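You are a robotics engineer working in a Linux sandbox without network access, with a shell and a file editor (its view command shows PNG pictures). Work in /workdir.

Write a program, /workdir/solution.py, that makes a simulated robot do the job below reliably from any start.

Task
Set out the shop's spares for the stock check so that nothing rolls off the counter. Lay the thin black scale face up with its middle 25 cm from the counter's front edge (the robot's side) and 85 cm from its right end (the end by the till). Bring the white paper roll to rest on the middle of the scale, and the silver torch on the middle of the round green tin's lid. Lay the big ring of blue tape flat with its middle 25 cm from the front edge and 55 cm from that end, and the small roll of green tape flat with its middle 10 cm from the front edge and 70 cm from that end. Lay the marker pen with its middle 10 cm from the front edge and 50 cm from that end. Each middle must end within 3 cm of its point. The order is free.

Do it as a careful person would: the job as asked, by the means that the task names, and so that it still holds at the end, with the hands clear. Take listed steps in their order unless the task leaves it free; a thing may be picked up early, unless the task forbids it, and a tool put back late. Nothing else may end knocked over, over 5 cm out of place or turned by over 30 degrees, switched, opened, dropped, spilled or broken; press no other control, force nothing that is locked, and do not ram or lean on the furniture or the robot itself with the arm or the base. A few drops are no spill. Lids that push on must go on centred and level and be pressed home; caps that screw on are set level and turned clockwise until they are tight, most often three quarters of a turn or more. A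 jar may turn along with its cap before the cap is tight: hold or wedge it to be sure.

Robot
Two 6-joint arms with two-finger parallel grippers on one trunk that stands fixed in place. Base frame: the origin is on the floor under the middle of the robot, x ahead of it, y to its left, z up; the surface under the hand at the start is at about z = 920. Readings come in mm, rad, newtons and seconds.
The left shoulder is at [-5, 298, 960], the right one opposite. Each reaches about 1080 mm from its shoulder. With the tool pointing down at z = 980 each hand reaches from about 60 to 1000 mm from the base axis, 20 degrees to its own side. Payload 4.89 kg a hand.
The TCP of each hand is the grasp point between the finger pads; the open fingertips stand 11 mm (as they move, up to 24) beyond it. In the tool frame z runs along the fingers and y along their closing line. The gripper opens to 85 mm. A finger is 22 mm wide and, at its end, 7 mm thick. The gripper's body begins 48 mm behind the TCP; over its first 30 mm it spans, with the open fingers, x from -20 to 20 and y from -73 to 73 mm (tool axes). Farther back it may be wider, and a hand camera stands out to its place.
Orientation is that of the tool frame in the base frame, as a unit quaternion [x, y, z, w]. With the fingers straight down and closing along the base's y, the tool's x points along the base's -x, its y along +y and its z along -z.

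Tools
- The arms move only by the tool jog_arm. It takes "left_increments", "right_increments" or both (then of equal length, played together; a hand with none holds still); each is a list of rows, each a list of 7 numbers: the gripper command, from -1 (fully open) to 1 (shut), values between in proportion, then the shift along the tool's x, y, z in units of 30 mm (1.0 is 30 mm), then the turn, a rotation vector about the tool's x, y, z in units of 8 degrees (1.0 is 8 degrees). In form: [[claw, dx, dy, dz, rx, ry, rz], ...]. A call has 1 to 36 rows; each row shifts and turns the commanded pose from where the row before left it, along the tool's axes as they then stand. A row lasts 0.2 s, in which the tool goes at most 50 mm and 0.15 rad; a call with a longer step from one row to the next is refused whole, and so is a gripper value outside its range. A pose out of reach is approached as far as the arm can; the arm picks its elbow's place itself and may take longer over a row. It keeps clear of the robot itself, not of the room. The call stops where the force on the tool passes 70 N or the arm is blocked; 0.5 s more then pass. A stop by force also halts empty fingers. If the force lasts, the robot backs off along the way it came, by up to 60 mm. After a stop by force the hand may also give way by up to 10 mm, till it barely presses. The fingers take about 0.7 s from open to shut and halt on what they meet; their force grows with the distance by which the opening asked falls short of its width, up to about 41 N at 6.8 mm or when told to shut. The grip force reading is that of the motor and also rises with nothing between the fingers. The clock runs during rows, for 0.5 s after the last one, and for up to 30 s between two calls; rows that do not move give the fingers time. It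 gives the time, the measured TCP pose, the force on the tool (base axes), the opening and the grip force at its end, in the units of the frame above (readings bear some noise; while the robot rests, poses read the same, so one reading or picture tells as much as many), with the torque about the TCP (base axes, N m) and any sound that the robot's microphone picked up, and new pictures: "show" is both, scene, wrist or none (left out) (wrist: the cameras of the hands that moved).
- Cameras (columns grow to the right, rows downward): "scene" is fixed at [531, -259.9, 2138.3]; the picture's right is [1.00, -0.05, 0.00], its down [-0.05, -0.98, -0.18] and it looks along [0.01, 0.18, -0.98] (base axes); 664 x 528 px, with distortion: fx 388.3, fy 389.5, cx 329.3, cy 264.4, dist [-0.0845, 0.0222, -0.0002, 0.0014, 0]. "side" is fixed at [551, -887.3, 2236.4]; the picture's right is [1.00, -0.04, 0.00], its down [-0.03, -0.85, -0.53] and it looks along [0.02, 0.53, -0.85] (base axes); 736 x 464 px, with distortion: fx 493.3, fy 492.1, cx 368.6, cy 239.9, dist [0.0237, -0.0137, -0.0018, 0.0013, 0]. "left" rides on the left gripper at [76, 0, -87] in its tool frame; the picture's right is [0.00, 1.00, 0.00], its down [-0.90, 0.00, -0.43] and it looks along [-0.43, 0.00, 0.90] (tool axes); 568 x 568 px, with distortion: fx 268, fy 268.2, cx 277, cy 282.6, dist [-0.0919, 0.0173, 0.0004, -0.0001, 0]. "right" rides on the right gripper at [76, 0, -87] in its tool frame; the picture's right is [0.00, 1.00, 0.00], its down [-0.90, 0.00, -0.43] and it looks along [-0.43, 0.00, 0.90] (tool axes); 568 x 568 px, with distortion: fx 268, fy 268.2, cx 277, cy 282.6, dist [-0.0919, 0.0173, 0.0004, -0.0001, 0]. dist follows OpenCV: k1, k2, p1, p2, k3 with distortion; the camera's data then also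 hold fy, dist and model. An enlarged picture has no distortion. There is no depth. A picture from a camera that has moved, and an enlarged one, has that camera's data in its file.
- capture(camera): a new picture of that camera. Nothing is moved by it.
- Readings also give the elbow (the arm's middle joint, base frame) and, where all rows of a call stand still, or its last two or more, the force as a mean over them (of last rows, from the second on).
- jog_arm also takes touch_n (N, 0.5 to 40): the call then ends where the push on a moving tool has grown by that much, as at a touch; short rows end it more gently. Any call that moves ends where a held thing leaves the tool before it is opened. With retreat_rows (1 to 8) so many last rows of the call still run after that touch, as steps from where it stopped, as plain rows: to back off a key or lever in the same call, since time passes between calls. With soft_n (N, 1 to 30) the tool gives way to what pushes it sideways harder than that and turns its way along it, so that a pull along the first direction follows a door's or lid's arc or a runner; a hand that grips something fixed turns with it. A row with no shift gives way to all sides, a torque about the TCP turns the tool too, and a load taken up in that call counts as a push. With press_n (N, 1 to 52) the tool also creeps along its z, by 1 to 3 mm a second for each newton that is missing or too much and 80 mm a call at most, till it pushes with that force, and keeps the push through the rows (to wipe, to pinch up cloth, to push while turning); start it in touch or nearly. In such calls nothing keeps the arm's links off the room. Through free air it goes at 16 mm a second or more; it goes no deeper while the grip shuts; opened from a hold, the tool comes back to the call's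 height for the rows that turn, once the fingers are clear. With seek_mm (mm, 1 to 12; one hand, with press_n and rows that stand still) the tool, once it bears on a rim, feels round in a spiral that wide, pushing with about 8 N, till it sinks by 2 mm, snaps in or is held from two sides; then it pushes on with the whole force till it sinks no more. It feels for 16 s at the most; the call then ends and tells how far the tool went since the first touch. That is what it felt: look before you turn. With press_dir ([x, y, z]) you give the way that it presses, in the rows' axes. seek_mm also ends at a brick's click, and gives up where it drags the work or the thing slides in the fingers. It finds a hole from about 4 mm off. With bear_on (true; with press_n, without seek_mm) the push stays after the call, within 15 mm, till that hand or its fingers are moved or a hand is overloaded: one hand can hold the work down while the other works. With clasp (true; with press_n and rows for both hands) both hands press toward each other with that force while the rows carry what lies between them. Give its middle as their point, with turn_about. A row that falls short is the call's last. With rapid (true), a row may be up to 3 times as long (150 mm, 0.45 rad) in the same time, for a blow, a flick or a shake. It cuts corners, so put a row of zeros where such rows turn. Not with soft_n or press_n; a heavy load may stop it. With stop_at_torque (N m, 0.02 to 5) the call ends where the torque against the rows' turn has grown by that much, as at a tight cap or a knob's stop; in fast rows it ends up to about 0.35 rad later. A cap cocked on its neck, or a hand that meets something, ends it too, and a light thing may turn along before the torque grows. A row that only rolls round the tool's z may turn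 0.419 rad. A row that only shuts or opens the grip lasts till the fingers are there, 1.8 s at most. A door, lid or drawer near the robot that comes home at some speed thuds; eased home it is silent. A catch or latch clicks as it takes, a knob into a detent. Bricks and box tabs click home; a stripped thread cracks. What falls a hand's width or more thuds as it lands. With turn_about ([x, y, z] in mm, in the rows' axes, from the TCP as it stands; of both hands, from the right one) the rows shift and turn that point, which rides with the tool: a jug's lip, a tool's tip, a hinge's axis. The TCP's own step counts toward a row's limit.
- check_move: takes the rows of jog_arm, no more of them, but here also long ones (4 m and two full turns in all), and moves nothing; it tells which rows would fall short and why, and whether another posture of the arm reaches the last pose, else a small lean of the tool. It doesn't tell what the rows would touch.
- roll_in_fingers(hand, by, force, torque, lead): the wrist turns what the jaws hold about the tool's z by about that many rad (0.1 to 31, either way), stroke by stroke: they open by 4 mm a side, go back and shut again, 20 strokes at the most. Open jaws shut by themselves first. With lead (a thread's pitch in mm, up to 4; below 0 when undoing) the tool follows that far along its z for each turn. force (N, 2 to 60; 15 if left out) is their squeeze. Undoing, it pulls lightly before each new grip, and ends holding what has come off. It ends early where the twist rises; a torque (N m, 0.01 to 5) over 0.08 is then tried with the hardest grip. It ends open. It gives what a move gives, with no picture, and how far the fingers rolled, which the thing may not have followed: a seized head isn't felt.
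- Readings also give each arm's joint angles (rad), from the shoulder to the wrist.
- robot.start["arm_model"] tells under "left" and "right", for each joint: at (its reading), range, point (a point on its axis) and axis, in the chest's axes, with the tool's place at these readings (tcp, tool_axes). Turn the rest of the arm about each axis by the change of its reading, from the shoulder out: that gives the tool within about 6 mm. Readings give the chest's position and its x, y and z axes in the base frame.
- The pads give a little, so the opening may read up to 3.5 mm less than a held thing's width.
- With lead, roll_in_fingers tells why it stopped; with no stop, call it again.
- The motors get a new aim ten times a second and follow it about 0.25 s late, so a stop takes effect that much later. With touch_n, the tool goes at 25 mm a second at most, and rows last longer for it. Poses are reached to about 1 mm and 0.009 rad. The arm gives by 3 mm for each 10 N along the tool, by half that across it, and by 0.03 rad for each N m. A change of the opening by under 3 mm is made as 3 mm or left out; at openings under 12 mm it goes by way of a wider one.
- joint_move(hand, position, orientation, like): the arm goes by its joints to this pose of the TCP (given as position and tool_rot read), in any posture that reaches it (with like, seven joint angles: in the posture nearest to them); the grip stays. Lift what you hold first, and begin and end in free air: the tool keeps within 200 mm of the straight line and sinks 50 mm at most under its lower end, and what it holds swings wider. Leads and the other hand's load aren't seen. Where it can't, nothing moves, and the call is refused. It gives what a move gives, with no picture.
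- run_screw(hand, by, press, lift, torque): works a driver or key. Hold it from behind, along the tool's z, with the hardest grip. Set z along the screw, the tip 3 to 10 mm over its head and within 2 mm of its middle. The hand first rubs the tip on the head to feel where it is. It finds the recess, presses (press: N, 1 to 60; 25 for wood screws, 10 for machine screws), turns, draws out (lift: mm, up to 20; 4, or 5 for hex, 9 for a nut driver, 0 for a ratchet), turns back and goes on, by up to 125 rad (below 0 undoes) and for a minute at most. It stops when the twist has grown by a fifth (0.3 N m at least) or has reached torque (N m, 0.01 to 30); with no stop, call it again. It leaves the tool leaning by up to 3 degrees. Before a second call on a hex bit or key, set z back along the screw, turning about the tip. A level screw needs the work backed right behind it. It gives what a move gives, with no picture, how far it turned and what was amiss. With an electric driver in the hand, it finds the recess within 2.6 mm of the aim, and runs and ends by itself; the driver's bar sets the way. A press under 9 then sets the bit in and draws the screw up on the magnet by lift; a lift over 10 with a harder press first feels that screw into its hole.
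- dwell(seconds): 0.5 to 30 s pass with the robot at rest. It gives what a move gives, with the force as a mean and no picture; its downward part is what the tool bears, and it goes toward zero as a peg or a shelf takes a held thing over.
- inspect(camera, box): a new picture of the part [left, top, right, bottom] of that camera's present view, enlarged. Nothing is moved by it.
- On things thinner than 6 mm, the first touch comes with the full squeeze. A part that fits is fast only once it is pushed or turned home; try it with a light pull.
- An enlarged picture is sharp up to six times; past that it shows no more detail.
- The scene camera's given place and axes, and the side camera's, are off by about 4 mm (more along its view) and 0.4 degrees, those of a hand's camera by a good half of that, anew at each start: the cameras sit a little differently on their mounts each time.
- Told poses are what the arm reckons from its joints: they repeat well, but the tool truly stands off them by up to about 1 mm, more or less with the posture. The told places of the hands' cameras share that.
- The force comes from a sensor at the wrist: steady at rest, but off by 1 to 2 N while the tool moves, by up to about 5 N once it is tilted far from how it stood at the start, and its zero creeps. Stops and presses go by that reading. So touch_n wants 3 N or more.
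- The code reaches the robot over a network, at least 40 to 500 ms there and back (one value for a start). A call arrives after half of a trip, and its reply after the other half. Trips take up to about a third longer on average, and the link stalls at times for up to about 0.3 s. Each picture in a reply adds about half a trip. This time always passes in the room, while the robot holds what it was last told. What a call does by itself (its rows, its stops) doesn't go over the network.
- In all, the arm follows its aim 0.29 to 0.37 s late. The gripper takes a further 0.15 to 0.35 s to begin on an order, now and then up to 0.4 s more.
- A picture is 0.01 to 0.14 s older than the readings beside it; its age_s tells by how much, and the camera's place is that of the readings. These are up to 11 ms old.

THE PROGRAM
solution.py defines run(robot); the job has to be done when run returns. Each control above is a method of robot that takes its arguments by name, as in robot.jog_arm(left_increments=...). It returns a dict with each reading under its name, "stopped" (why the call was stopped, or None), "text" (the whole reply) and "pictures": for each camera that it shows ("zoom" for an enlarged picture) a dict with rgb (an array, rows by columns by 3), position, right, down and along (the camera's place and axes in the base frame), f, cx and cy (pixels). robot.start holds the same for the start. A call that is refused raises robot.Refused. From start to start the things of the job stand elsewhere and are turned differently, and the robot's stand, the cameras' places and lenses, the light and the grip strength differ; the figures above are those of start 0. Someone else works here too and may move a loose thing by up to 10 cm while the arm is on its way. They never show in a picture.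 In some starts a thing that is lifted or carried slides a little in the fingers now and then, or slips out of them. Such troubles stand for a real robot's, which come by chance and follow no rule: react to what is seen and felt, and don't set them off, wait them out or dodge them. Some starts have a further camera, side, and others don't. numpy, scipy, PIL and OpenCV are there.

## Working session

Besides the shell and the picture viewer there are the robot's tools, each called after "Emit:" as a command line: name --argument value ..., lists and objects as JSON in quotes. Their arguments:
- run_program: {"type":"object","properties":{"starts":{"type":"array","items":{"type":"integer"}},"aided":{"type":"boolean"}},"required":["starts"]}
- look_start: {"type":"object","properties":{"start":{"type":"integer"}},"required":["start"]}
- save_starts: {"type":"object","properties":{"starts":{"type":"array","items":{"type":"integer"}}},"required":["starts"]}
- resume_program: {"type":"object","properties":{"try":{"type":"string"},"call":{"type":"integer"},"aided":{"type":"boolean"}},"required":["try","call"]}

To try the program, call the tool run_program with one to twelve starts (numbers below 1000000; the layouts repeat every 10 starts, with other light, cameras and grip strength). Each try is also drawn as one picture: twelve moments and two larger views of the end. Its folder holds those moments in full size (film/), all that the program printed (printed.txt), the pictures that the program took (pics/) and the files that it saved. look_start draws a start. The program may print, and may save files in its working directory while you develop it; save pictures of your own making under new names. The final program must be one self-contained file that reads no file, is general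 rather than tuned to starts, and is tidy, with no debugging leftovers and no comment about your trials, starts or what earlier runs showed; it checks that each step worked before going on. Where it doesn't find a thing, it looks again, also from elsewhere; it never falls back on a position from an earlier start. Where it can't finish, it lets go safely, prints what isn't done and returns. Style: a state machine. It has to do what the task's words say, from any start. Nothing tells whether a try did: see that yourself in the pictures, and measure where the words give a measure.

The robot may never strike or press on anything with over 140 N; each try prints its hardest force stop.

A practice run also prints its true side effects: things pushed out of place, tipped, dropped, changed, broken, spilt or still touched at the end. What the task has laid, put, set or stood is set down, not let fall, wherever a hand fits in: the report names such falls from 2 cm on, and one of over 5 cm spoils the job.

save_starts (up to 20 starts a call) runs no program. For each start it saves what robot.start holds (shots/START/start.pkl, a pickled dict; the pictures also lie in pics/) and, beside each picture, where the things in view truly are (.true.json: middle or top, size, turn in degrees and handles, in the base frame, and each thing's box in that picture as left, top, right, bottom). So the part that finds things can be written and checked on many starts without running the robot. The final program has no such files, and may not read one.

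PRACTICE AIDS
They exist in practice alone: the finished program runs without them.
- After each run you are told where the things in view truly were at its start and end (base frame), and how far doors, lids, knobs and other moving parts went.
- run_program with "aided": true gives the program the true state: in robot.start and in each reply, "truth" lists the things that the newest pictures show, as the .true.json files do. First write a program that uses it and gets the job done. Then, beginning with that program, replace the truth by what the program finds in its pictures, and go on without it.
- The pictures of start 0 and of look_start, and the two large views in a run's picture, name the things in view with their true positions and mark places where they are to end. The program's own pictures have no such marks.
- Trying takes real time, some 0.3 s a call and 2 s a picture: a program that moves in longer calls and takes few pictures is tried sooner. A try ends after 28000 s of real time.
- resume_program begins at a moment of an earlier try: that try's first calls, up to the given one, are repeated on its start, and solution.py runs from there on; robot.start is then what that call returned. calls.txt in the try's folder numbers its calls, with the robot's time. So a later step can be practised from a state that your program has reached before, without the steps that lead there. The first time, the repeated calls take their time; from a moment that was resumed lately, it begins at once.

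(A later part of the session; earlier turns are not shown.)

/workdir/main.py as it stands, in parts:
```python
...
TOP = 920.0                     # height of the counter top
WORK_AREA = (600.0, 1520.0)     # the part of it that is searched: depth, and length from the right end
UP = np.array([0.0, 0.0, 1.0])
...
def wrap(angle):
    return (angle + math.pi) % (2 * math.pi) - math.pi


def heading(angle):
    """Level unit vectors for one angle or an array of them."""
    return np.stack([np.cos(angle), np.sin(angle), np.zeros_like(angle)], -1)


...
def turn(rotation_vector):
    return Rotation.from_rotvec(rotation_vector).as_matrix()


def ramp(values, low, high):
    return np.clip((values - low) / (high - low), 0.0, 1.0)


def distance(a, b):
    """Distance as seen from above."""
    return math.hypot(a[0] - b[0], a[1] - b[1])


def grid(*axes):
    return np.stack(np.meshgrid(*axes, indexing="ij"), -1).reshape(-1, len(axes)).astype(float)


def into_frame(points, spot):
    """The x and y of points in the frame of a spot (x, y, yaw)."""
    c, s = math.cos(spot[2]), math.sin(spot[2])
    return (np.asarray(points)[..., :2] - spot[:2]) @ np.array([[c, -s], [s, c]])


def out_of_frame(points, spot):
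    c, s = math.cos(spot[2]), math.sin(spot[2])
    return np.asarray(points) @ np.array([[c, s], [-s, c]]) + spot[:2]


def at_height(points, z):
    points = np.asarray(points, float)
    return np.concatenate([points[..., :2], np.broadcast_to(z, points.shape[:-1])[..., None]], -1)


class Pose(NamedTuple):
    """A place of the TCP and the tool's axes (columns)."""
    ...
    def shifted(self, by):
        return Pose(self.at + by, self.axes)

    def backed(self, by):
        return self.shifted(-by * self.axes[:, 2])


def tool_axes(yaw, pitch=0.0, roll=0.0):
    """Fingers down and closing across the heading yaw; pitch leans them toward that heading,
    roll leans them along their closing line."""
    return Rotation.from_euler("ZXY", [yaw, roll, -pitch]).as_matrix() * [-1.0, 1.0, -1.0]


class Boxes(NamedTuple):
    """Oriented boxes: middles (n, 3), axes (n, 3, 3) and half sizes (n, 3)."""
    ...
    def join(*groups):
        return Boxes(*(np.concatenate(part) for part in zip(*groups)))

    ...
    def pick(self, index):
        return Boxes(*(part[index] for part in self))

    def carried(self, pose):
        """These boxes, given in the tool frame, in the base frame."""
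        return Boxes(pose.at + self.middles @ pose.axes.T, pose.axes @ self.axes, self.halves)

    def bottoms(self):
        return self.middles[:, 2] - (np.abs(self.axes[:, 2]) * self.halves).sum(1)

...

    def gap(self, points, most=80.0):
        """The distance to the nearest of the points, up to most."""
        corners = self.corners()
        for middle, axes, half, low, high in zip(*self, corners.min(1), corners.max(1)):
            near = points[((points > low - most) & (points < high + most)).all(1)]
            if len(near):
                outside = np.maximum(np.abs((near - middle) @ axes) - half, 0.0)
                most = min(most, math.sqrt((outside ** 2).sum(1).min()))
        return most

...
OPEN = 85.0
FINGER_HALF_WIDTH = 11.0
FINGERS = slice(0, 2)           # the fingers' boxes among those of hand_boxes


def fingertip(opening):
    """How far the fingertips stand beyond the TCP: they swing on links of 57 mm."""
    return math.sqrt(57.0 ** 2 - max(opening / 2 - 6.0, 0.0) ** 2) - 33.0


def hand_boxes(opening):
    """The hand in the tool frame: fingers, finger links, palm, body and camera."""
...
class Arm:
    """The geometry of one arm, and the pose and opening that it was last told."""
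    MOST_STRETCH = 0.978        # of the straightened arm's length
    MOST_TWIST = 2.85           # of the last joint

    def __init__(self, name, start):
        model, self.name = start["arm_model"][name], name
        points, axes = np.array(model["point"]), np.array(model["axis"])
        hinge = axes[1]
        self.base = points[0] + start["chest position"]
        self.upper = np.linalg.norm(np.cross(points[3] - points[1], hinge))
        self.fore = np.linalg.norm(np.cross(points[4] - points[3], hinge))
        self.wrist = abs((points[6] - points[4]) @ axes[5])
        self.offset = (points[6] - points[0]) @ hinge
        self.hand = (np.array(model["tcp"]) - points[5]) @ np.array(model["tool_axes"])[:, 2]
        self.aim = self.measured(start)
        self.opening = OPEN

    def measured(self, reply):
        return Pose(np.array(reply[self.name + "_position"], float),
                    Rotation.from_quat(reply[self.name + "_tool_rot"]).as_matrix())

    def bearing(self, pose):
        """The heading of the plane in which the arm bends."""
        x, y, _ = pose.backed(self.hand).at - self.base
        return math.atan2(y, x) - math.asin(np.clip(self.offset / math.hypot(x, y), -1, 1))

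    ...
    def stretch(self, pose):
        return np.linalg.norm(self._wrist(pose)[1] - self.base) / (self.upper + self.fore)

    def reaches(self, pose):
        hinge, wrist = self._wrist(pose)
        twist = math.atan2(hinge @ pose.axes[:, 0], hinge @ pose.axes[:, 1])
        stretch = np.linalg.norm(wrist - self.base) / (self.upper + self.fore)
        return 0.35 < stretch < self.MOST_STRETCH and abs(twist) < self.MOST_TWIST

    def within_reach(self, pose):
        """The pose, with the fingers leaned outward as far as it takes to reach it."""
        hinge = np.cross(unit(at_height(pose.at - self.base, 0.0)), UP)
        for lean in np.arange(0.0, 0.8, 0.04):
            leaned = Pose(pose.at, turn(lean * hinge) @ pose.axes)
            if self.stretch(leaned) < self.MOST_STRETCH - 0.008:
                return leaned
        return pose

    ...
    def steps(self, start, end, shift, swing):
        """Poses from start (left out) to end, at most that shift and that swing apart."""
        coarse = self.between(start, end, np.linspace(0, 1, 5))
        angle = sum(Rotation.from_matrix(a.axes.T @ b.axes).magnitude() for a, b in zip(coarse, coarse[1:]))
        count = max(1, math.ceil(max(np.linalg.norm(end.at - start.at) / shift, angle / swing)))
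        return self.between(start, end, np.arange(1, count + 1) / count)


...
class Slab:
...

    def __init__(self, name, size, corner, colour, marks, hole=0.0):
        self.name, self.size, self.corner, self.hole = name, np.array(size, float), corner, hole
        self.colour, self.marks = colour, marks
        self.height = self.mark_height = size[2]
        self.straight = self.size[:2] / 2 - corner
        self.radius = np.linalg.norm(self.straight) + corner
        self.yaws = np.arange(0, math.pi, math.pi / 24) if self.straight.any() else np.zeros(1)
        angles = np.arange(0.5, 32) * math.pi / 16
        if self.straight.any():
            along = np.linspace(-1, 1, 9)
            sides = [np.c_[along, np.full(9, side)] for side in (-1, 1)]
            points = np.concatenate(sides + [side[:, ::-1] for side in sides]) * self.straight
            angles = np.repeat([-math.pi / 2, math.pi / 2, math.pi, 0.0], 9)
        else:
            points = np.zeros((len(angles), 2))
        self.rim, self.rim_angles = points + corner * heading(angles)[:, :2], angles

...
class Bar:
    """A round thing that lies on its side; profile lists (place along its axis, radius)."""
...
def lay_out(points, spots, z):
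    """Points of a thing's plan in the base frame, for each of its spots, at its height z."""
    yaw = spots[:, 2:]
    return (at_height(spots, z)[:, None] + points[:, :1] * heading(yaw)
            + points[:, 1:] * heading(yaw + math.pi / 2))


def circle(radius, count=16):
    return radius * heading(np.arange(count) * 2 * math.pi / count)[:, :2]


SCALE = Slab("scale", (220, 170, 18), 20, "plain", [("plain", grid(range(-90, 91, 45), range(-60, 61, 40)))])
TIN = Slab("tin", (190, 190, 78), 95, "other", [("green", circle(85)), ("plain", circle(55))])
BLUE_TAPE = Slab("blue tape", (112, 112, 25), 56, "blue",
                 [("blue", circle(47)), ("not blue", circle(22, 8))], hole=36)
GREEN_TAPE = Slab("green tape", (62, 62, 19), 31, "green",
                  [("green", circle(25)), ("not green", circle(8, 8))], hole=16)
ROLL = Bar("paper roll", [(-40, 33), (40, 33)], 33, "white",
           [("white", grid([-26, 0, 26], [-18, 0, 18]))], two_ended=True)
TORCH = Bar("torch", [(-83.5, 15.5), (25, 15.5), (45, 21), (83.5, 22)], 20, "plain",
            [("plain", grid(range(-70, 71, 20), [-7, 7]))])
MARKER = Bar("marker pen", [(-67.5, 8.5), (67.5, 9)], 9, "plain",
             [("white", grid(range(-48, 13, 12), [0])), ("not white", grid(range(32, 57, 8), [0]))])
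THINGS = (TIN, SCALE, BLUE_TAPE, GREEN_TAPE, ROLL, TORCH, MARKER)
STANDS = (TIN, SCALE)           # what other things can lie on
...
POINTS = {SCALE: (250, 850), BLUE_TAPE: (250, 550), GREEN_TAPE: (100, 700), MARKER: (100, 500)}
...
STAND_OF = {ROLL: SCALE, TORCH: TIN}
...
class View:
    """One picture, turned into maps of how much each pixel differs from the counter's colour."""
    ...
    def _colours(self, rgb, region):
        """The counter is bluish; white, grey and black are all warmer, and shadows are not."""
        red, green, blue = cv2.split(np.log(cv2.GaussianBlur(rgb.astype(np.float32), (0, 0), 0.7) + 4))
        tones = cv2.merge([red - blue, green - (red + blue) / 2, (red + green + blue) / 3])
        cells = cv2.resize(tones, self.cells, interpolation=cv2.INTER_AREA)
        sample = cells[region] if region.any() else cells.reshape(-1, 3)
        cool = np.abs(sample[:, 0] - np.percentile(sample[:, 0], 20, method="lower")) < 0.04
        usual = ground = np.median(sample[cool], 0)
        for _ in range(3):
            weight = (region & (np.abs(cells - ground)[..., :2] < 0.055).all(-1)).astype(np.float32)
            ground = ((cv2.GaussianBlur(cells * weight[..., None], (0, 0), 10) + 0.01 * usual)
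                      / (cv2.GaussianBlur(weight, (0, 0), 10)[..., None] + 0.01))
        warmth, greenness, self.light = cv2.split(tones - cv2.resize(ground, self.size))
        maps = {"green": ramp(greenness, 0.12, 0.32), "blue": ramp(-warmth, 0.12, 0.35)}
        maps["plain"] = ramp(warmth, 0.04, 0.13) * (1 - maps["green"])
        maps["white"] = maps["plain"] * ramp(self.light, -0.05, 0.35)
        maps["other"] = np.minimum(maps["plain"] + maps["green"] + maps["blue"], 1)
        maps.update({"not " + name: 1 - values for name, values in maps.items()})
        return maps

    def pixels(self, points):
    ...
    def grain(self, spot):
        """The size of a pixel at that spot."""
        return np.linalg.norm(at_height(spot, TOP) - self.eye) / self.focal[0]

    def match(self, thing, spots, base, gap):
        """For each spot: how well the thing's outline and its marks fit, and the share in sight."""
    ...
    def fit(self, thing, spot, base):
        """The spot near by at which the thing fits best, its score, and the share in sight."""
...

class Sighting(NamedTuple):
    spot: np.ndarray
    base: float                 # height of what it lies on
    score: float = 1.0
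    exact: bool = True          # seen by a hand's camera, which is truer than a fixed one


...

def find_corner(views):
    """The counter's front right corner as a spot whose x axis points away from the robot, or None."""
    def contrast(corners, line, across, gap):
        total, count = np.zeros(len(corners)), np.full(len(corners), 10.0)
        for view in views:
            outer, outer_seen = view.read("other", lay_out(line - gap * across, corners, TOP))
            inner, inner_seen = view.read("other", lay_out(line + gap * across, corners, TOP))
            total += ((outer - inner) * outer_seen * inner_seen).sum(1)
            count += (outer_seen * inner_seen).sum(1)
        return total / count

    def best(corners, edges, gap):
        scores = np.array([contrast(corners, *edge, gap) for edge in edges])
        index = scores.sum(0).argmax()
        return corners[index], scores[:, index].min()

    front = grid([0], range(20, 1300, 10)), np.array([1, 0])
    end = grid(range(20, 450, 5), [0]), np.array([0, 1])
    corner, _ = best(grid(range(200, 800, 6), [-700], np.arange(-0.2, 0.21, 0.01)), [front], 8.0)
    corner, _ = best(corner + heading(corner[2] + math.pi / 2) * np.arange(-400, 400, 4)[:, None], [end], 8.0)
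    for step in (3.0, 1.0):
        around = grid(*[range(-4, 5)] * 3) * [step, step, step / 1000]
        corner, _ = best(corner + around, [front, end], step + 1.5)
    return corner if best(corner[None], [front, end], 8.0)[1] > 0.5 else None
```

View /workdir/my/a.png

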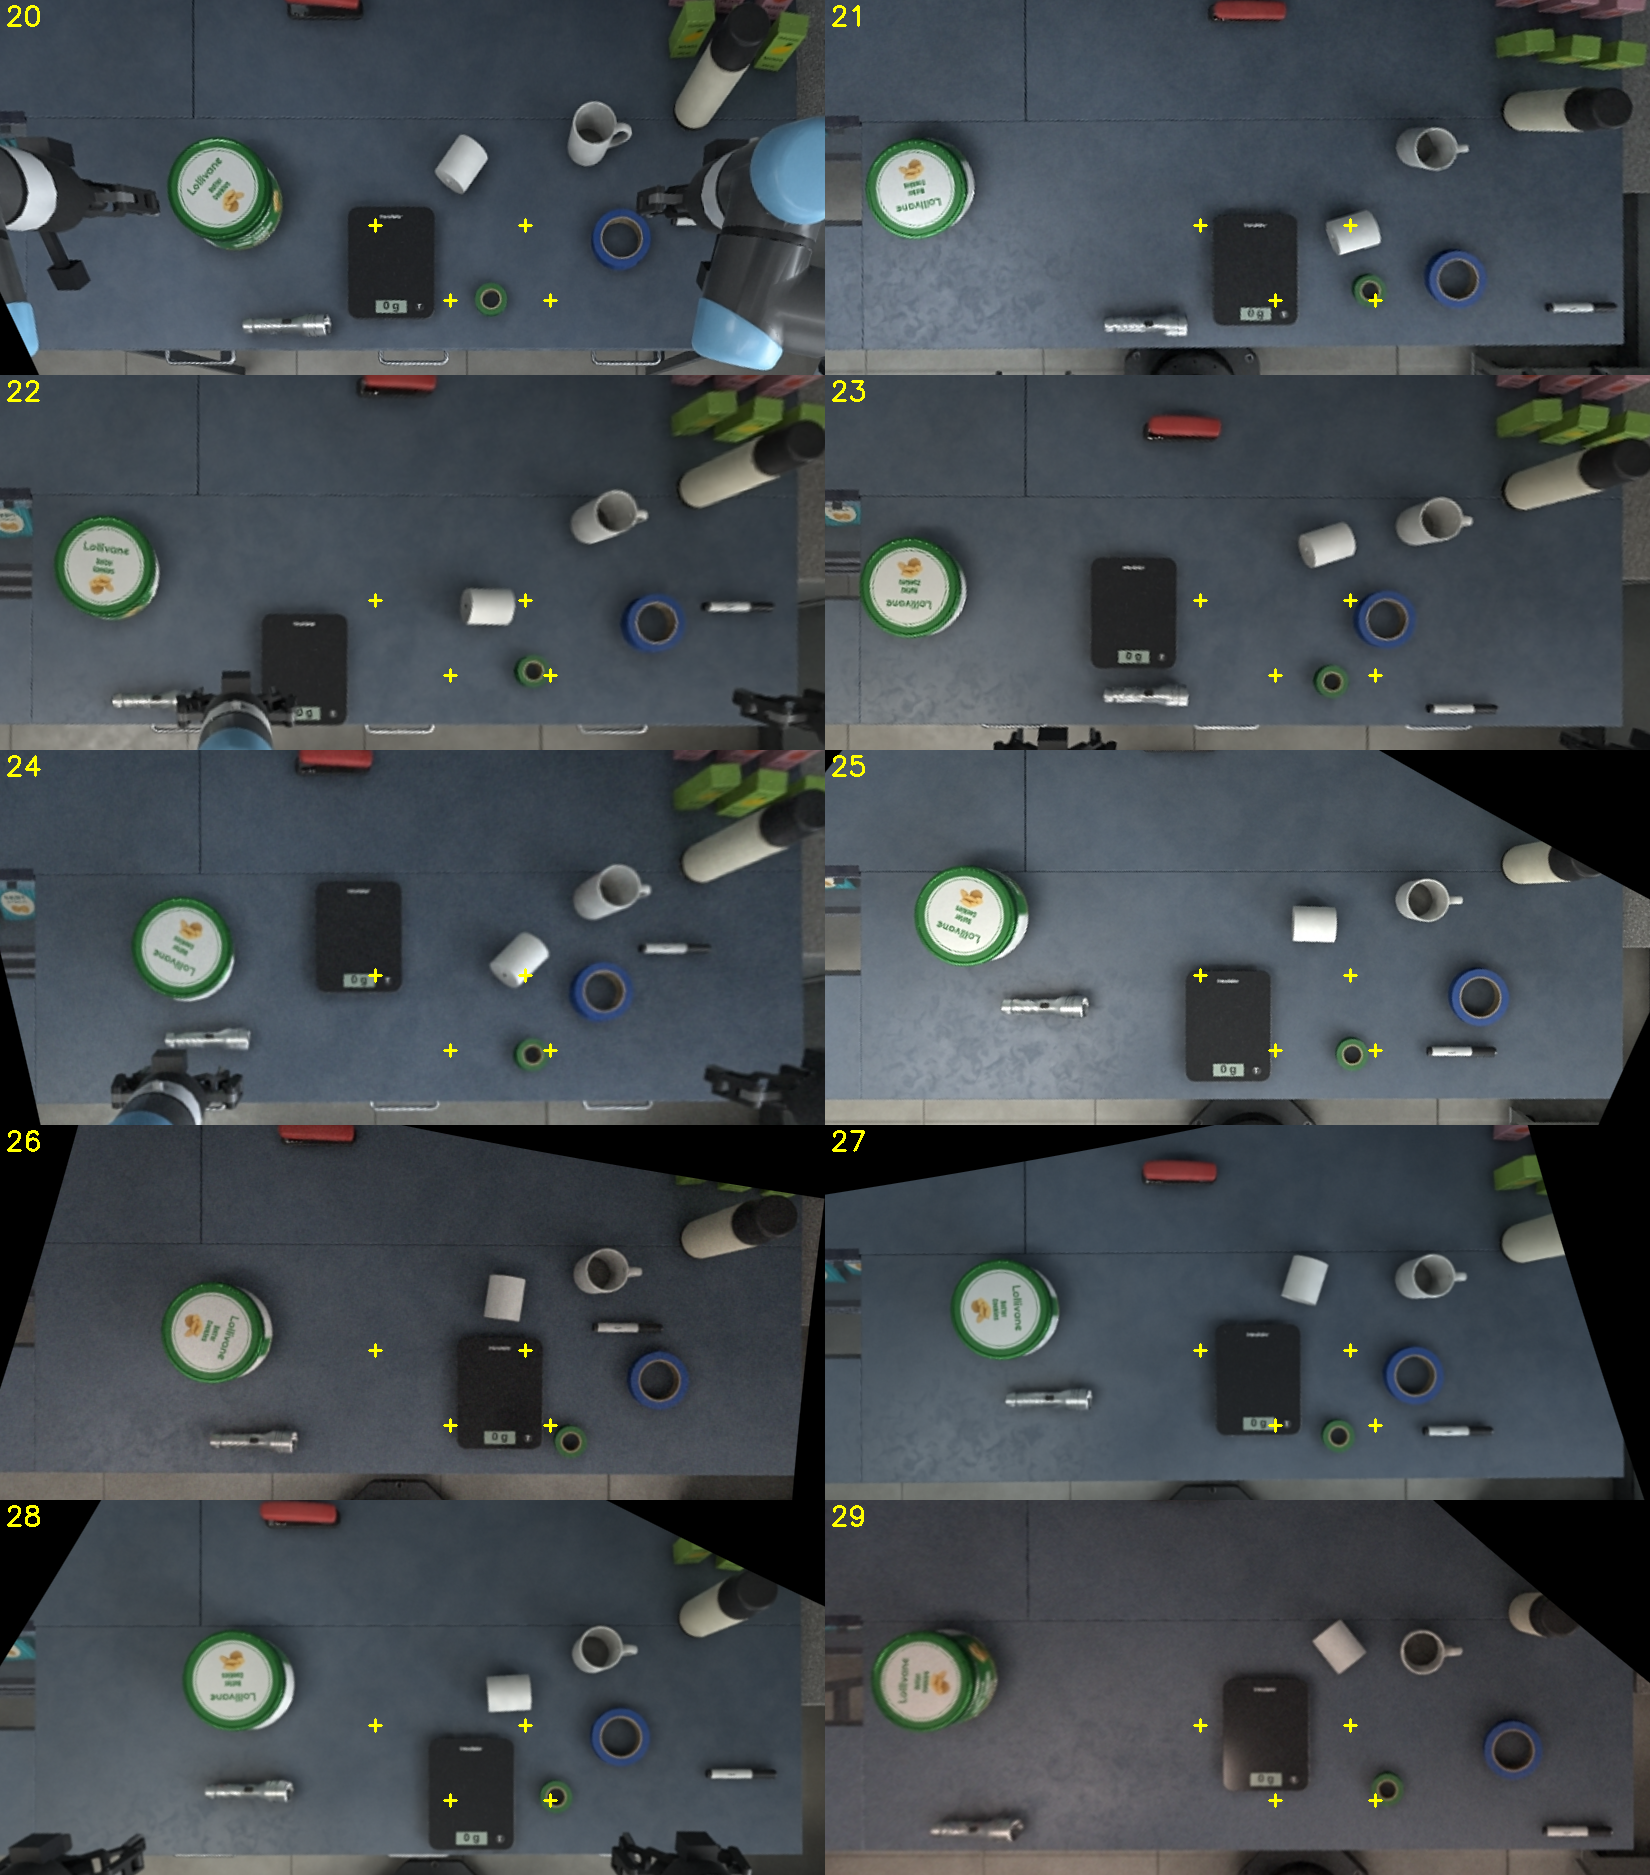

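```bash
cd /workdir && cp -r src src_v0 && python - <<'E'
import re
p='src/p1_geometry.py'; s=open(p).read()
i=s.index('    def gap(self, points')
s=s[:i]+'''    def gap(self, pillars, most):
        """The distance, up to most, to the nearest pillar; a pillar is given by its top."""
        corners = self.corners()
        for middle, axes, half, low, high in zip(*self, corners.min(1), corners.max(1)):
            near = pillars[(pillars > low - most).all(1) & (pillars[:, :2] < high[:2] + most).all(1)]
            for z in np.linspace(low[2], high[2], 4) if len(near) else ():
                local = (at_height(near, np.minimum(near[:, 2], z)) - middle) @ axes
                most = min(most, np.linalg.norm(np.maximum(np.abs(local) - half, 0.0), axis=1).min())
        return most

    def _passages(self, starts, rays):
        """How far along each ray it leaves a box for the last time; 0 if it meets none."""
        last = 0.0
        for middle, axes, half in zip(*self):
            local, inverse = (starts - middle) @ axes, 1.0 / (rays @ axes + 1e-9)
            a, b = (-half - local) * inverse, (half - local) * inverse
            enter, leave = np.minimum(a, b).max(-1), np.maximum(a, b).min(-1)
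            last = np.maximum(last, np.where(enter < leave, leave, 0.0))
        return last

    def hide(self, eye, rays):
        return self._passages(eye, rays) > 0

    def rise(self, pillars, margin):
        """How far the boxes have to go up to clear the pillars by that margin."""
        swollen = self._replace(halves=self.halves + margin)
        corners = swollen.corners().reshape(-1, 3)
        near = (pillars > corners.min(0)).all(1) & (pillars[:, :2] < corners.max(0)[:2]).all(1)
        return swollen._passages(pillars[near], -UP).max(initial=0.0)

    def pillars(self):
        shares = grid(*[np.linspace(-1, 1, 5)] * 3)
        return (self.middles[:, None] + (shares * self.halves[:, None]) @ self.axes.transpose(0, 2, 1)).reshape(-1, 3)


'''
open(p,'w').write(s)

p='src/p2_arm.py'; s=open(p).read()
s=s.replace('''    """The geometry of one arm, and the pose and opening that it was last told."""''','''    """The geometry of one arm, how it stands, and the opening that it was last told."""''')
s=s.replace('''        self.aim = self.measured(start)
        self.opening = OPEN

    def measured(self, reply):
        return Pose(np.array(reply[self.name + "_position"], float),
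                    Rotation.from_quat(reply[self.name + "_tool_rot"]).as_matrix())
''','''        self.opening = OPEN
        self.read(start)

    def read(self, reply):
        self.pose = Pose(np.array(reply[self.name + "_position"], float),
                         Rotation.from_quat(reply[self.name + "_tool_rot"]).as_matrix())
        self.width = reply[self.name + "_width"]
''')
s=s.replace('''FINGERS = slice(0, 2)           # the fingers' boxes among those of hand_boxes
''','''FINGERS, CAMERA = slice(0, 2), 6        # their places among the boxes of a hand or an arm
''')
open(p,'w').write(s)

p='src/p4_view.py'; s=open(p).read()
i=s.index('class Sighting(NamedTuple)'); j=s.index('def find_corner')
s=s[:i].rstrip()+'''

    def study_lid(self, tin):
        """Add the map of what is duller than the white label on the tin's lid, yet not its print."""
        label = lay_out(np.concatenate([circle(40), circle(60)]), tin.spot[None], tin.base + TIN.height)
        light, seen = self.read("light", label)
        white = np.percentile(light[seen > 0.5], 75) if (seen > 0.5).any() else 0.0
        self.maps["dull"] = self.maps["plain"] * ramp(white - self.maps["light"], 0.06, 0.2)

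    def carve(self, cells, sightings):
        """Which cells of space this view shows to be empty, and which filled by something unknown."""
        self.maps["top"] = np.zeros_like(self.seen)
        for thing, sighting in sightings.items():
            outline = self.pixels(thing.outline(sighting.spot[None], sighting.base, self.eye, 14.0))
            cv2.fillConvexPoly(self.maps["top"], cv2.convexHull(outline[0].astype(np.int32)),
                               sighting.base + thing.height)
        top, seen = self.read("top", cells)
        filled = self.read("other", cells)[0] > 0.3
        return (seen > 0.9) & np.where(top > 0, cells[..., 2] > top, ~filled), (seen > 0.9) & (top == 0) & filled


class Sighting(NamedTuple):
    """Where a thing lies, or is to lie."""
    spot: np.ndarray
    stand: Slab = None          # the thing that it lies on, unless that is the counter
    score: float = 1.0
    close: bool = False         # seen from close by with a hand's camera

    @property
    def base(self):
        return TOP + (self.stand.height if self.stand else 0.0)

    def lay(self, pose):
        """A pose that is given in the thing's frame, in the base frame."""
        axes = turn(self.spot[2] * UP)
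        return Pose(at_height(self.spot, self.base) + axes @ pose.at, axes @ pose.axes)


def confirm(model, views, guess, least_share):
    """Fit the model in every view that shows enough of that place, and pool what they say.
    The hands' cameras are truer than the fixed ones, so they alone tell the spot if they can."""
    spot, base = guess.spot, guess.base
    fits = [(view, *view.fit(model, spot, base)) for view in views
            if view.match(model, spot[None], base, 3.0)[2][0] > least_share]
    if not fits:
        return None
    weights = [seen ** 2 / view.grain(spot) + 1e-9 for view, _, _, seen in fits]
    score = float(np.average([fit[2] for fit in fits], weights=weights))
    fits = [fit for fit in fits if fit[0].on_hand and fit[2] > 0.6 * score] or fits
    weights = [(quality * seen ** 2 / view.grain(spot)) ** 2 + 1e-9 for view, _, quality, seen in fits]
    close = any(view.grain(spot) < 1.4 for view, *_ in fits)
    return Sighting(np.average([fit[1] for fit in fits], 0, weights), guess.stand, score, close)


'''+s[j:]
s=s.replace('warmth, greenness, self.light = cv2','warmth, greenness, light = cv2').replace('ramp(self.light, -0.05, 0.35)','ramp(light, -0.05, 0.35)')
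s=s.replace('''        maps.update({"not " + name: 1 - values for name, values in maps.items()})
        return maps''','''        return {"light": light, **maps, **{"not " + name: 1 - values for name, values in maps.items()}}''')
open(p,'w').write(s)

p='src/p3_things.py'; s=open(p).read()
s=s.replace('''THINGS = (TIN''','''TORCH_ON_LID = Bar("torch", list(zip(TORCH.places, TORCH.radii)), 20, "dull",
                   [("dull", grid(range(-70, 71, 20), [-11, 11])), ("not green", grid([-78, 78], [-6, 6]))])
THINGS = (TIN''')
s=s.replace('''def circle(radius''','''def footprint(thing, spot):
    """Points that cover the thing's plan."""
    points = grid(*(np.linspace(-size / 2, size / 2, math.ceil(size / 7) + 1) for size in thing.size[:2]))
    return out_of_frame(points[thing.margin(points, np.zeros(3)) < 1.0], spot)


def circle(radius''')
s=s.replace('self.height = self.mark_height = size[2]','self.height = size[2]')
s=s.replace(', colour, marks, hole=0.0):',', colour, marks):').replace("self.name, self.size, self.corner, self.hole = name, np.array(size, float), corner, hole","self.name, self.size, self.corner = name, np.array(size, float), corner").replace(', hole=36)',')').replace(', hole=16)',')')
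open(p,'w').write(s)
E
cat > src/p5_counter.py <<'E'
# ---------------------------------------------------------------- what is known of the counter

class Counter:
    """The counter's corner, where the things lie on it, and what else stands there."""
    BELIEVED = 0.55             # the score from which a sighting counts
    EXPECTED = 0.15             # what it may fall short of that where the thing was last seen
    CERTAIN = 0.75              # the score that makes a further search needless
    ON_POINT = 14.0             # a thing that is seen this near to its goal is left there

    def __init__(self, corner):
        self.corner, self.sightings, self.clutter = corner, {}, np.zeros((0, 3))

    def point(self, depth, length):
        return out_of_frame([depth, length], self.corner)

    def goal(self, thing):
        """Where the thing is to lie; None while what it is to lie on isn't found."""
        if thing in POINTS:
            return Sighting(at_height(self.point(*POINTS[thing]), 0.0))
        stand = STAND_OF[thing]
        return Sighting(at_height(self.sightings[stand].spot, 0.0), stand) if stand in self.sightings else None

    def miss(self, thing):
        """How far the thing lies from its goal."""
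        sighting, goal = self.sightings.get(thing), self.goal(thing)
        if sighting is None or goal is None or sighting.stand is not goal.stand:
            return math.inf
        return distance(sighting.spot, goal.spot)

    def placed(self, thing):
        return self.miss(thing) <= self.ON_POINT

    def missing(self):
        return [thing for thing in THINGS if thing not in self.sightings]

    def pillars(self, without=()):
        """All that stands on the counter, as the tops of thin pillars."""
        return np.concatenate([self.clutter] + [self.pillars_of(thing) for thing in self.sightings
                                                if thing not in without])

    def pillars_of(self, thing):
        sighting = self.sightings[thing]
        return at_height(footprint(thing, sighting.spot), sighting.base + thing.height)

    def locate(self, thing, views, within=math.inf, doubt=0.0):
        """Look for the thing where it was, then all round; it is forgotten if it isn't found."""
        old = self.sightings.pop(thing, None)
        found = [self._confirm(thing, views, old, 0.3)] if old else []
        found = [new._replace(score=new.score + self.EXPECTED) for new in found if new]
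        if not found or found[0].score < self.CERTAIN + self.EXPECTED:
            found += filter(None, (self._confirm(thing, views, guess, 0.5)
                                   for guess in self._guesses(thing, views, old, within)))
        best = max(found, key=lambda new: new.score, default=None)
        if best is None or best.score < self.BELIEVED - doubt:
            return False
        agrees = old and old.stand is best.stand and distance(old.spot, best.spot) < 12
        self.sightings[thing] = old if agrees and old.close and not best.close else best
        return True

    def _stands(self, thing):
        return [stand for stand in STANDS if stand in self.sightings and thing not in STANDS]

    def _model(self, thing, views, stand):
        if (thing, stand) != (TORCH, TIN):
            return thing
        for view in views:
            view.study_lid(self.sightings[TIN])
        return TORCH_ON_LID

    def _guesses(self, thing, views, old, within):
        places = out_of_frame(grid(*(np.arange(0, size, 8) for size in WORK_AREA)), self.corner)
        if old:
            places = places[np.linalg.norm(places - old.spot[:2], axis=1) < within]
        guesses = []
        for stand in (None, *self._stands(thing)):
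            there = places[stand.margin(places, self.sightings[stand].spot) < 0] if stand else places
            for view in views if len(there) else ():
                for spot in view.guesses(self._model(thing, [view], stand), there, Sighting(None, stand).base):
                    if not any(guess.stand is stand and distance(guess.spot, spot) < 15
                               and abs(wrap(guess.spot[2] - spot[2])) < 0.3 for guess in guesses):
                        guesses.append(Sighting(spot, stand))
        return guesses

    def _confirm(self, thing, views, guess, least_share):
        """The fit near that guess, unless it lies inside another thing or beside its stand."""
        if guess.stand and guess.stand not in self.sightings:
            return None
        new = confirm(self._model(thing, views, guess.stand), views, guess, least_share)
        if new is None:
            return None
        under = [stand for stand in self._stands(thing) if stand.margin(new.spot, self.sightings[stand].spot) < 0]
        return new if new.stand is next(iter(under), None) else None

    def map_clutter(self, views):
        """Carve out of the space over the counter all that some view shows to be empty."""
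        plan = out_of_frame(grid(range(24, 720, 10), range(24, 1600, 10)), self.corner)
        levels = TOP + np.arange(10.0, 340.0, 15.0)
        cells = np.array([at_height(plan, level) for level in levels])
        empty, filled = (np.sum(part, 0) for part in zip(*(view.carve(cells, self.sightings) for view in views)))
        standing = np.cumsum(empty > 0, 0) <= np.arange(len(levels))[:, None] // 3
        tops = np.where(standing & (empty == 0) & (filled >= 2), levels[:, None] + 8, 0.0).max(0)
        solid = ndimage.binary_opening((tops > 0).reshape(-1, len(range(24, 1600, 10))), np.ones((2, 2)))
        self.clutter = at_height(plan, tops)[solid.ravel()]


E
cat > src/p6_plans.py <<'E'
# ---------------------------------------------------------------- planning

class Grip(NamedTuple):
    width: float                # of the thing between the shut fingers
    opening: float              # of the fingers on their way down
    height: float               # at which the fingers take the thing
    aside: float = 0.0          # from its middle, along the closing line: a ring is taken by its wall


GRIPS = {ROLL: Grip(63, OPEN, 33), TORCH: Grip(30, 56, 22), MARKER: Grip(17, 42, 9),
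         GREEN_TAPE: Grip(60, OPEN, 10), BLUE_TAPE: Grip(20, 50, 12, aside=46)}
TIP_CLEARANCE = 3.0             # between the fingertips and what the thing lies on
STANDOFF = 14.0                 # between the fingers and the scale as they come down beside it
ABOVE = 70.0                    # from there the hand takes its last look and goes on by touch


class Step(NamedTuple):
    """One thing to be carried, or the scale to be pushed, to a target."""
    thing: object
    arm: Arm
    hold: Pose                  # of the hand, in the thing's frame
    target: Sighting
    way: np.ndarray = None      # of a push, in the scale's frame


def holds(thing):
    """Ways to hold the thing, in its own frame, each with what it costs to prefer it."""
    grip = GRIPS[thing]
    fingers = Boxes.join(*(hand_boxes(opening).pick(FINGERS) for opening in (grip.width, grip.opening)))
    is_bar = isinstance(thing, Bar)
    yaws = (0.0, math.pi) if is_bar else np.arange(16) * math.pi / 8
    shifts = (0, -15, 15) if thing in (TORCH, MARKER) else (0,)
    rolls = (0.0, -0.2, 0.2) if thing is ROLL else (0.0,)
    for yaw, shift, pitch, roll in product(yaws, shifts, (0.0, -0.2, 0.2, -0.4, 0.4), rolls):
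        at = grip.aside * heading(yaw + math.pi / 2) + [shift, 0, grip.height]
        pose = Pose(at, tool_axes(yaw, pitch, roll))
        backing = max(TIP_CLEARANCE - fingers.carried(pose).bottoms().min(), 0.0) / -pose.axes[2, 2]
        if fingertip(grip.width) - backing > 2.0:
            yield pose.backed(backing), 25 * (abs(pitch) + abs(roll)) + 0.4 * abs(shift)


def pushing_holds(way):
    """Ways to set the spread fingers against the side of the scale that faces away from way."""
    fingers, yaw = hand_boxes(OPEN).pick(FINGERS), math.atan2(way[1], way[0])
    side = abs(way @ SCALE.size) / 2
    for lean, aside, flip in product((0.0, -0.2, 0.2, -0.4, 0.4, -0.55), (0, -18, 18), (1, -1)):
        pose = Pose(aside * np.cross(UP, way), tool_axes(yaw + (flip < 0) * math.pi, flip * lean))
        pose = pose.shifted((TIP_CLEARANCE + 1.5 - fingers.carried(pose).bottoms().min()) * UP)
        tip = pose.at + fingertip(OPEN) * pose.axes[:, 2] - flip * FINGER_HALF_WIDTH * pose.axes[:, 0]
        ahead = tip @ way + max(math.tan(-lean), 0.0) * (SCALE.height - tip[2])
        yield pose.shifted(-(side + ahead) * way), 25 * abs(lean) + 0.4 * abs(aside)


class Planner:
    """Chooses the next step from what is known of the counter."""
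    ROOMY, TIGHT = 22.0, 3.0    # gaps that cost nothing, and the least that will do

    def __init__(self, counter, arms):
        self.counter, self.arms = counter, arms
        self.set_aside = Tally()

    def next_step(self, wanted):
        """A step that gets one of the wanted things nearer to its goal, or None."""
        counter = self.counter
        wanted = [thing for thing in wanted if thing in counter.sightings and counter.goal(thing)]
        if SCALE in wanted:
            step = self._for_scale()
            if step:
                return step
        wanted = [thing for thing in wanted if thing in GRIPS and (thing is not ROLL or counter.placed(SCALE))]
        for thing in wanted:
            step = self.carry(thing, counter.goal(thing))
            if step:
                return step
        for thing in sorted(wanted, key=lambda thing: (self.set_aside[thing], -self._goals_covered(thing))):
            step = self.set_aside[thing] < 2 and self._aside(thing, np.zeros((0, 2)))
            if step:
                return step
        return None

    def obstacles(self, arm, without):
        others = [other.boxes(other.pose, OPEN).pillars() for other in self.arms if other is not arm]
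        return np.concatenate([self.counter.pillars(without), *others])

    def _cost(self, arm, poses, opening, pillars):
        """What speaks against the arm's going through these poses; infinite if it can't."""
        if not all(arm.reaches(pose) and arm.reaches(pose.shifted(25 * UP)) for pose in poses):
            return math.inf
        gap = self.ROOMY
        for pose in poses:
            gap = arm.boxes(pose, opening).gap(pillars, gap)
            if gap < self.TIGHT:
                return math.inf
        strain = max(arm.stretch(pose) for pose in poses)
        return 1.5 * (self.ROOMY - gap) + 50 * max(strain - 0.8, 0.0) + 2 * abs(arm.twist(poses[0]))

    # ---- carrying

    def carry(self, thing, target, keep_clear=np.zeros((0, 2))):
        """The best way to pick the thing up and lay it at the target, turned as suits, or None."""
        start, opening = self.counter.sightings[thing], GRIPS[thing].opening
        others = self.counter.pillars((thing, target.stand))[:, :2]
        others = np.concatenate([others[np.linalg.norm(others - target.spot[:2], axis=1) < 200], keep_clear])
        ends = []
        for swing in sorted(np.arange(-11, 13) * math.pi / 12, key=abs):
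            end = target._replace(spot=at_height(target.spot, start.spot[2] + swing))
            room = thing.margin(others, end.spot).min(initial=self.ROOMY)
            if room > 2 * self.TIGHT:
                ends.append((end, 3 * abs(swing) + self.ROOMY - room))
        best, least = None, math.inf
        for arm in self.arms if ends else ():
            at_start, at_end = (self.obstacles(arm, (thing, place.stand)) for place in (start, target))
            for hold, cost in sorted(holds(thing), key=lambda pair: pair[1]):
                if cost < least:
                    cost += self._cost(arm, self._way_in(start.lay(hold)), opening, at_start)
                for end, extra in ends:
                    if cost + extra < least:
                        total = cost + extra + self._cost(arm, self._way_in(end.lay(hold)), opening, at_end)
                        if total < least:
                            best, least = Step(thing, arm, hold, end), total
        return best

    @staticmethod
    def _way_in(pose):
        return [pose, pose.backed(30)]

    def _goal_footprints(self, thing):
        goals = [(other, self.counter.goal(other)) for other in POINTS if other is not thing]
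        return [footprint(other, goal.spot) for other, goal in goals]

    def _goals_covered(self, thing):
        spot = self.counter.sightings[thing].spot
        return sum(thing.margin(points, spot).min() < self.ROOMY for points in self._goal_footprints(thing))

    def _aside(self, thing, keep_clear):
        """A step that lays the thing on a free place, as near to its goal as an arm can."""
        counter = self.counter
        taken = np.concatenate([counter.pillars()[:, :2], keep_clear, *self._goal_footprints(None)])
        places = out_of_frame(grid(range(110, 420, 50), range(150, 1400, 50)), counter.corner)
        places = [place for place in places if np.linalg.norm(taken - place, axis=1).min() > thing.radius + 25]
        goal = counter.goal(thing) or counter.sightings[thing]
        for place in sorted(places, key=lambda place: distance(place, goal.spot))[:30]:
            step = self.carry(thing, Sighting(at_height(place, 0.0)))
            if step:
                self.set_aside[thing] += 1
                return step
        return None

    # ---- pushing

    def _for_scale(self):
        """The next push, or the step that takes a loose thing out of the scale's way."""
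        pushes = self._slide((SCALE,))
        if pushes:
            return pushes[0]
        pushes = self._slide((SCALE, *GRIPS))
        if not pushes:
            return None
        starts = [self.counter.sightings[SCALE]] + [push.target for push in pushes]
        lane = np.concatenate([footprint(SCALE, spot) for push, start in zip(pushes, starts) for spot in np.linspace(
            start.spot - 70 * turn(start.spot[2] * UP) @ push.way, push.target.spot, 5)])
        loose = [thing for thing in GRIPS if thing in self.counter.sightings]
        room = {thing: thing.margin(lane, self.counter.sightings[thing].spot).min() for thing in loose}
        for thing in sorted((thing for thing in loose if room[thing] < 50), key=room.get):
            goal = None if thing is ROLL or self.counter.placed(thing) else self.counter.goal(thing)
            step = goal and self.carry(thing, goal, lane) or self._aside(thing, lane)
            if step:
                return step
        return None

    def _slide(self, without):
        """The best run of pushes along the scale's own axes that brings it to its goal, or None."""
        start = self.counter.sightings[SCALE]
        wanted = into_frame(self.counter.goal(SCALE).spot, start.spot)
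        best, least = None, math.inf
        for overshoot, first in product((0, -60, 60, -120, 120), (0, 1)):
            shifts = [(first, wanted[first] + overshoot), (1 - first, wanted[1 - first]), (first, -overshoot)]
            shifts = [(axis, length) for axis, length in shifts if abs(length) > 6]
            pushes, cost, place = [], 40.0 * len(shifts), start
            for axis, length in shifts:
                if cost < least:
                    push, extra = self._push(place, np.sign(length) * np.eye(3)[axis], abs(length), without)
                    pushes, cost, place = pushes + [push], cost + extra, push and push.target
            if cost < least:
                best, least = pushes, cost
        return best

    def _push(self, start, way, length, without):
        """The best way to push the scale that far, and its cost."""
        ahead = turn(start.spot[2] * UP) @ way
        target = Sighting(start.spot + length * ahead)
        others = self.counter.pillars(without)
        room = min(SCALE.margin(others, spot).min(initial=self.ROOMY)
                   for spot in np.linspace(start.spot + min(length, 25) * ahead, target.spot, 5))
        best, least = None, math.inf
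        if room < 2 * self.TIGHT or into_frame(target.spot, self.counter.corner)[0] < 90:
            return best, least
        for arm in self.arms:
            pillars = self.obstacles(arm, without)
            for hold, cost in sorted(pushing_holds(way), key=lambda pair: pair[1]):
                if cost < least:
                    poses = [start.lay(hold).shifted(run * ahead) for run in np.linspace(-STANDOFF, length, 5)]
                    cost += self._cost(arm, poses, OPEN, pillars)
                    if cost < least:
                        best, least = Step(SCALE, arm, hold, target, way), cost
        return best, least + self.ROOMY - room


def route(arm, end, pillars, load=None):
    """Poses from where the arm stands to end that rise over what is in the way. A load (boxes in
    the tool frame) is kept low and goes round tall things, so that it has little way to fall."""
    start, margin = arm.pose, 14.0 if load else 30.0
    shift, swing = (20.0, 0.1) if load else (40.0, 0.13)
    low = min(start.at[2], end.at[2]) + CARRY_HEIGHT
    first, last = (Pose(at_height(pose.at, low), pose.axes) if load else pose for pose in (start, end))
    line = [first] + arm.steps(first, last, shift, swing)
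    sideways = np.cross(UP, last.at - first.at)
    ways = []
    for bow in (0.0, -0.2, 0.2, -0.4, 0.4) if load else (0.0,):
        poses = [arm.within_reach(pose.shifted(bow * math.sin(share) * sideways))
                 for pose, share in zip(line, np.linspace(0, math.pi, len(line)))]
        rises = [Boxes.join(arm.boxes(pose, arm.width), *([load.carried(pose)] if load else [])).rise(pillars, margin)
                 for pose in poses]
        rises = ndimage.maximum_filter1d(rises, 3)
        outward = min(first.at[0], last.at[0]) - min(pose.at[0] for pose in poses)
        ways.append((rises.mean() + 20 * abs(bow) + outward,
                     [arm.within_reach(pose.shifted(rise * UP)) for pose, rise in zip(poses, rises)]))
    corners = [start, *min(ways, key=lambda way: way[0])[1], end]
    return [pose for a, b in zip(corners, corners[1:]) for pose in arm.steps(a, b, 1.15 * shift, 0.14)]


E
cat > src/p7_body.py <<'E'
# ---------------------------------------------------------------- moving and looking

class Setback(Exception):
    """A step didn't go as planned."""


class Body:
    """The robot's arms and cameras."""

    def __init__(self, robot):
        self.robot = robot
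        self.arms = self.left, self.right = [Arm(name, robot.start) for name in ("left", "right")]
        self.cameras = list(robot.start["pictures"])

    def _jog(self, arm, poses, **guard):
        """Go through the poses, one to a row; returns why it stopped on the way, or None."""
        claw = 1 - 2 * arm.opening / OPEN
        for first in range(0, len(poses), 35):
            part = [arm.pose, *poses[first:first + 35]]
            rows = [[claw, *(a.axes.T @ (b.at - a.at) / 30),
                     *(Rotation.from_matrix(a.axes.T @ b.axes).as_rotvec(degrees=True) / 8)]
                    for a, b in zip(part, part[1:] + part[-1:])]
            reply = self.robot.jog_arm(**{arm.name + "_increments": np.array(rows).tolist()}, **guard)
            for each in self.arms:
                each.read(reply)
            if reply["stopped"]:
                return reply["stopped"]
            if np.linalg.norm(arm.pose.at - part[-1].at) > 8:
                raise Setback(f"the {arm.name} arm fell short of its aim")
        return None

    def follow(self, arm, poses):
        stopped = self._jog(arm, poses)
        if stopped:
            raise Setback(stopped)

    def move(self, arm, pose, pace=20.0):
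        """Go straight to the pose, pace mm to a row."""
        self.follow(arm, arm.steps(arm.pose, pose, pace, 0.1))

    def feel(self, arm, pose, force, pace=5.0):
        """Go straight toward the pose, but only until that force is met; returns whether it was."""
        return self._jog(arm, arm.steps(arm.pose, pose, pace, 0.05), touch_n=force) is not None

    def set_fingers(self, arm, opening):
        arm.opening = min(opening, OPEN)
        self._jog(arm, [arm.pose] * 2)

    def look(self, cameras, corner, load=None):
        """New views from these cameras; load is a held thing's box, which hides what is behind it."""
        views = []
        for camera in cameras:
            picture = self.robot.capture(camera=camera)["pictures"][camera]
            boxes = [load] if load else []
            for arm in self.arms:
                own = arm.boxes(arm.pose, arm.width)
                boxes.append(own.pick(np.arange(len(own.middles)) != CAMERA) if camera == arm.name else own)
            views.append(View(picture, Boxes.join(*boxes), any(camera == arm.name for arm in self.arms), corner))
        return views


E
cat > src/p8_job.py <<'E'
# ---------------------------------------------------------------- the job

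class State(Enum):
    FIND_COUNTER = auto()
    SURVEY = auto()
    SEARCH = auto()
    CHOOSE = auto()
    APPROACH = auto()
    PUSH = auto()
    GRASP = auto()
    CARRY = auto()
    SET_DOWN = auto()
    RECOVER = auto()
    FINISH = auto()


class Job:
    """The state machine: each state is the method of that name, which returns the next state."""
    ORDER = (SCALE, ROLL, TORCH, GREEN_TAPE, BLUE_TAPE, MARKER)
    MOST_STEPS = {thing: 14 if thing is SCALE else 8 for thing in ORDER}
    MOST_SETBACKS = 25
    OVERVIEW = tool_axes(0.0, 0.26)

    def __init__(self, robot):
        self.robot, self.body = robot, Body(robot)
        self.counter = Counter(np.array([480.0, -790.0, 0.0]))
        self.planner = Planner(self.counter, self.body.arms)
        self.steps, self.setbacks = Tally(), 0
        self.step = self.origin = self.overview = None

    def run(self):
        state = State.FIND_COUNTER
        while state is not State.FINISH:
            try:
                state = getattr(self, state.name.lower())()
            except (Setback, self.robot.Refused) as trouble:
                print(f"{state.name}: {trouble}")
                self.setbacks += 1
                state = State.RECOVER if self.setbacks < self.MOST_SETBACKS else State.FINISH
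        self.finish()

    # ---- finding things

    def find_counter(self):
        """Find the front edge and the right end from above, then measure the corner from close by."""
        body, counter = self.body, self.counter
        for shift in ((0, 0), (-100, -150), (100, -250)):
            self.stand_over(*shift)
            views = body.look(("left", "right"), counter.corner)
            corner = find_corner(views)
            if corner is None:
                continue
            self.travel(body.right, Pose(at_height(out_of_frame([90, 170], corner), TOP + 300), tool_axes(0.0)))
            corner = find_corner(views[:1] + body.look(["right"], corner))
            if corner is not None:
                counter.corner = corner
                return State.SURVEY
        print("The counter's edges were not found.")
        return State.FINISH

    def survey(self):
        self.stand_over(0, 0)
        self.overview = self.body.look(self.body.cameras, self.counter.corner)
        for thing in THINGS:
            self.counter.locate(thing, self.overview)
        self.counter.map_clutter(self.overview)
        return State.SEARCH if self.counter.missing() else State.CHOOSE

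    def search(self):
        """Look from other places for what the survey didn't find."""
        counter = self.counter
        for shift, doubt in (((130, 170), 0.0), ((130, -170), 0.0), ((-30, 0), 0.12)):
            if counter.missing():
                self.stand_over(*shift, height=390)
                views = self.body.look(("left", "right"), counter.corner)
                for thing in counter.missing():
                    counter.locate(thing, views, doubt=doubt)
        self.stand_over(0, 0)
        counter.map_clutter(self.overview)
        return State.CHOOSE

    def choose(self):
        wanted = [thing for thing in self.ORDER
                  if not self.counter.placed(thing) and self.steps[thing] < self.MOST_STEPS[thing]]
        self.step = self.planner.next_step(wanted)
        if self.step is None:
            return State.FINISH
        self.steps[self.step.thing] += 1
        return State.APPROACH

    # ---- handling things

    def approach(self):
        """Come down to the thing in two stages, and see at each that it still lies as it did."""
        thing, arm, hold, _, way = self.step
        counter, planned = self.counter, self.counter.sightings[thing]
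        self.body.set_fingers(arm, OPEN if thing is SCALE else GRIPS[thing].opening)
        self.hover(arm, thing, planned.lay(hold).axes)
        self.see_unmoved(thing, arm, planned)
        if self.step.target.stand is counter.goal(thing).stand and counter.placed(thing):
            return State.SURVEY
        pose = counter.sightings[thing].lay(hold if way is None else hold.shifted(-STANDOFF * way))
        above = pose.backed(ABOVE) if way is None else pose.shifted(ABOVE * UP)
        self.body.move(arm, arm.within_reach(above))
        self.see_unmoved(thing, arm, planned)
        return State.PUSH if thing is SCALE else State.GRASP

    def push(self):
        """Slide the scale ahead of the spread fingers."""
        _, arm, hold, target, way = self.step
        body, start = self.body, self.counter.sightings[SCALE]
        ahead = turn(start.spot[2] * UP) @ way
        length = (target.spot - start.spot) @ ahead
        beside = start.lay(hold).shifted(-STANDOFF * ahead)
        body.move(arm, beside.shifted(25 * UP), pace=15.0)
        if body.feel(arm, beside, 4.0):
            raise Setback("the fingers met something beside the scale")
        blocked = body.feel(arm, beside.shifted((STANDOFF + length) * ahead), 20.0)
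        self.counter.sightings[SCALE] = Sighting(start.spot + ((arm.pose.at - beside.at) @ ahead - STANDOFF) * ahead)
        body.move(arm, arm.pose.shifted(-8 * ahead), pace=4.0)
        if blocked:
            raise Setback("the scale was hard to push")
        body.move(arm, arm.within_reach(arm.pose.shifted(ABOVE * UP)))
        self.hover(arm, SCALE, beside.axes)
        self.see(SCALE, arm)
        return State.SURVEY

    def grasp(self):
        thing, arm, hold, *_ = self.step
        body, self.origin = self.body, self.counter.sightings[thing]
        pose = self.origin.lay(hold)
        body.move(arm, pose.backed(min(thing.height + 12, ABOVE - 5)), pace=15.0)
        if body.feel(arm, pose, 4.0):
            raise Setback(f"the fingers met something on their way down to the {thing.name}")
        body.set_fingers(arm, 0.0)
        if not self.holding():
            raise Setback(f"the fingers shut to {arm.width:.0f} mm, which is not the {thing.name}")
        return State.CARRY

    def carry(self):
        """Carry the thing low to just above its target; if that is on a stand, see that it is still there."""
        thing, arm, hold, target, _ = self.step
        counter, load = self.counter, self.load()
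        above = target.lay(hold).shifted(CARRY_HEIGHT * UP)
        self.body.follow(arm, route(arm, above, self.planner.obstacles(arm, [thing]), load))
        if not self.holding():
            raise Setback(f"the {thing.name} slipped out of the fingers")
        if target.stand is None or target is self.origin:
            return State.SET_DOWN
        views = self.body.look(self.body.cameras, counter.corner, load.carried(arm.pose))
        if not counter.locate(target.stand, views, within=150):
            raise Setback(f"the {target.stand.name} is not where it was")
        middle = counter.sightings[target.stand].spot
        self.step = self.step._replace(target=target._replace(spot=at_height(middle, target.spot[2])))
        return State.CARRY if distance(middle, target.spot) > 15 else State.SET_DOWN

    def set_down(self):
        """Lower the thing until it is felt to rest, let go, and look at it."""
        thing, arm, hold, target, _ = self.step
        pose = target.lay(hold)
        self.body.move(arm, pose.shifted((CARRY_HEIGHT - 2) * UP), pace=8.0)
        landed = self.body.feel(arm, pose.shifted(-12 * UP), 3.0, pace=1.5)
        if not self.holding():
            raise Setback(f"the {thing.name} slipped out of the fingers")
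        if not landed:
            raise Setback(f"the {thing.name} met nothing to rest on")
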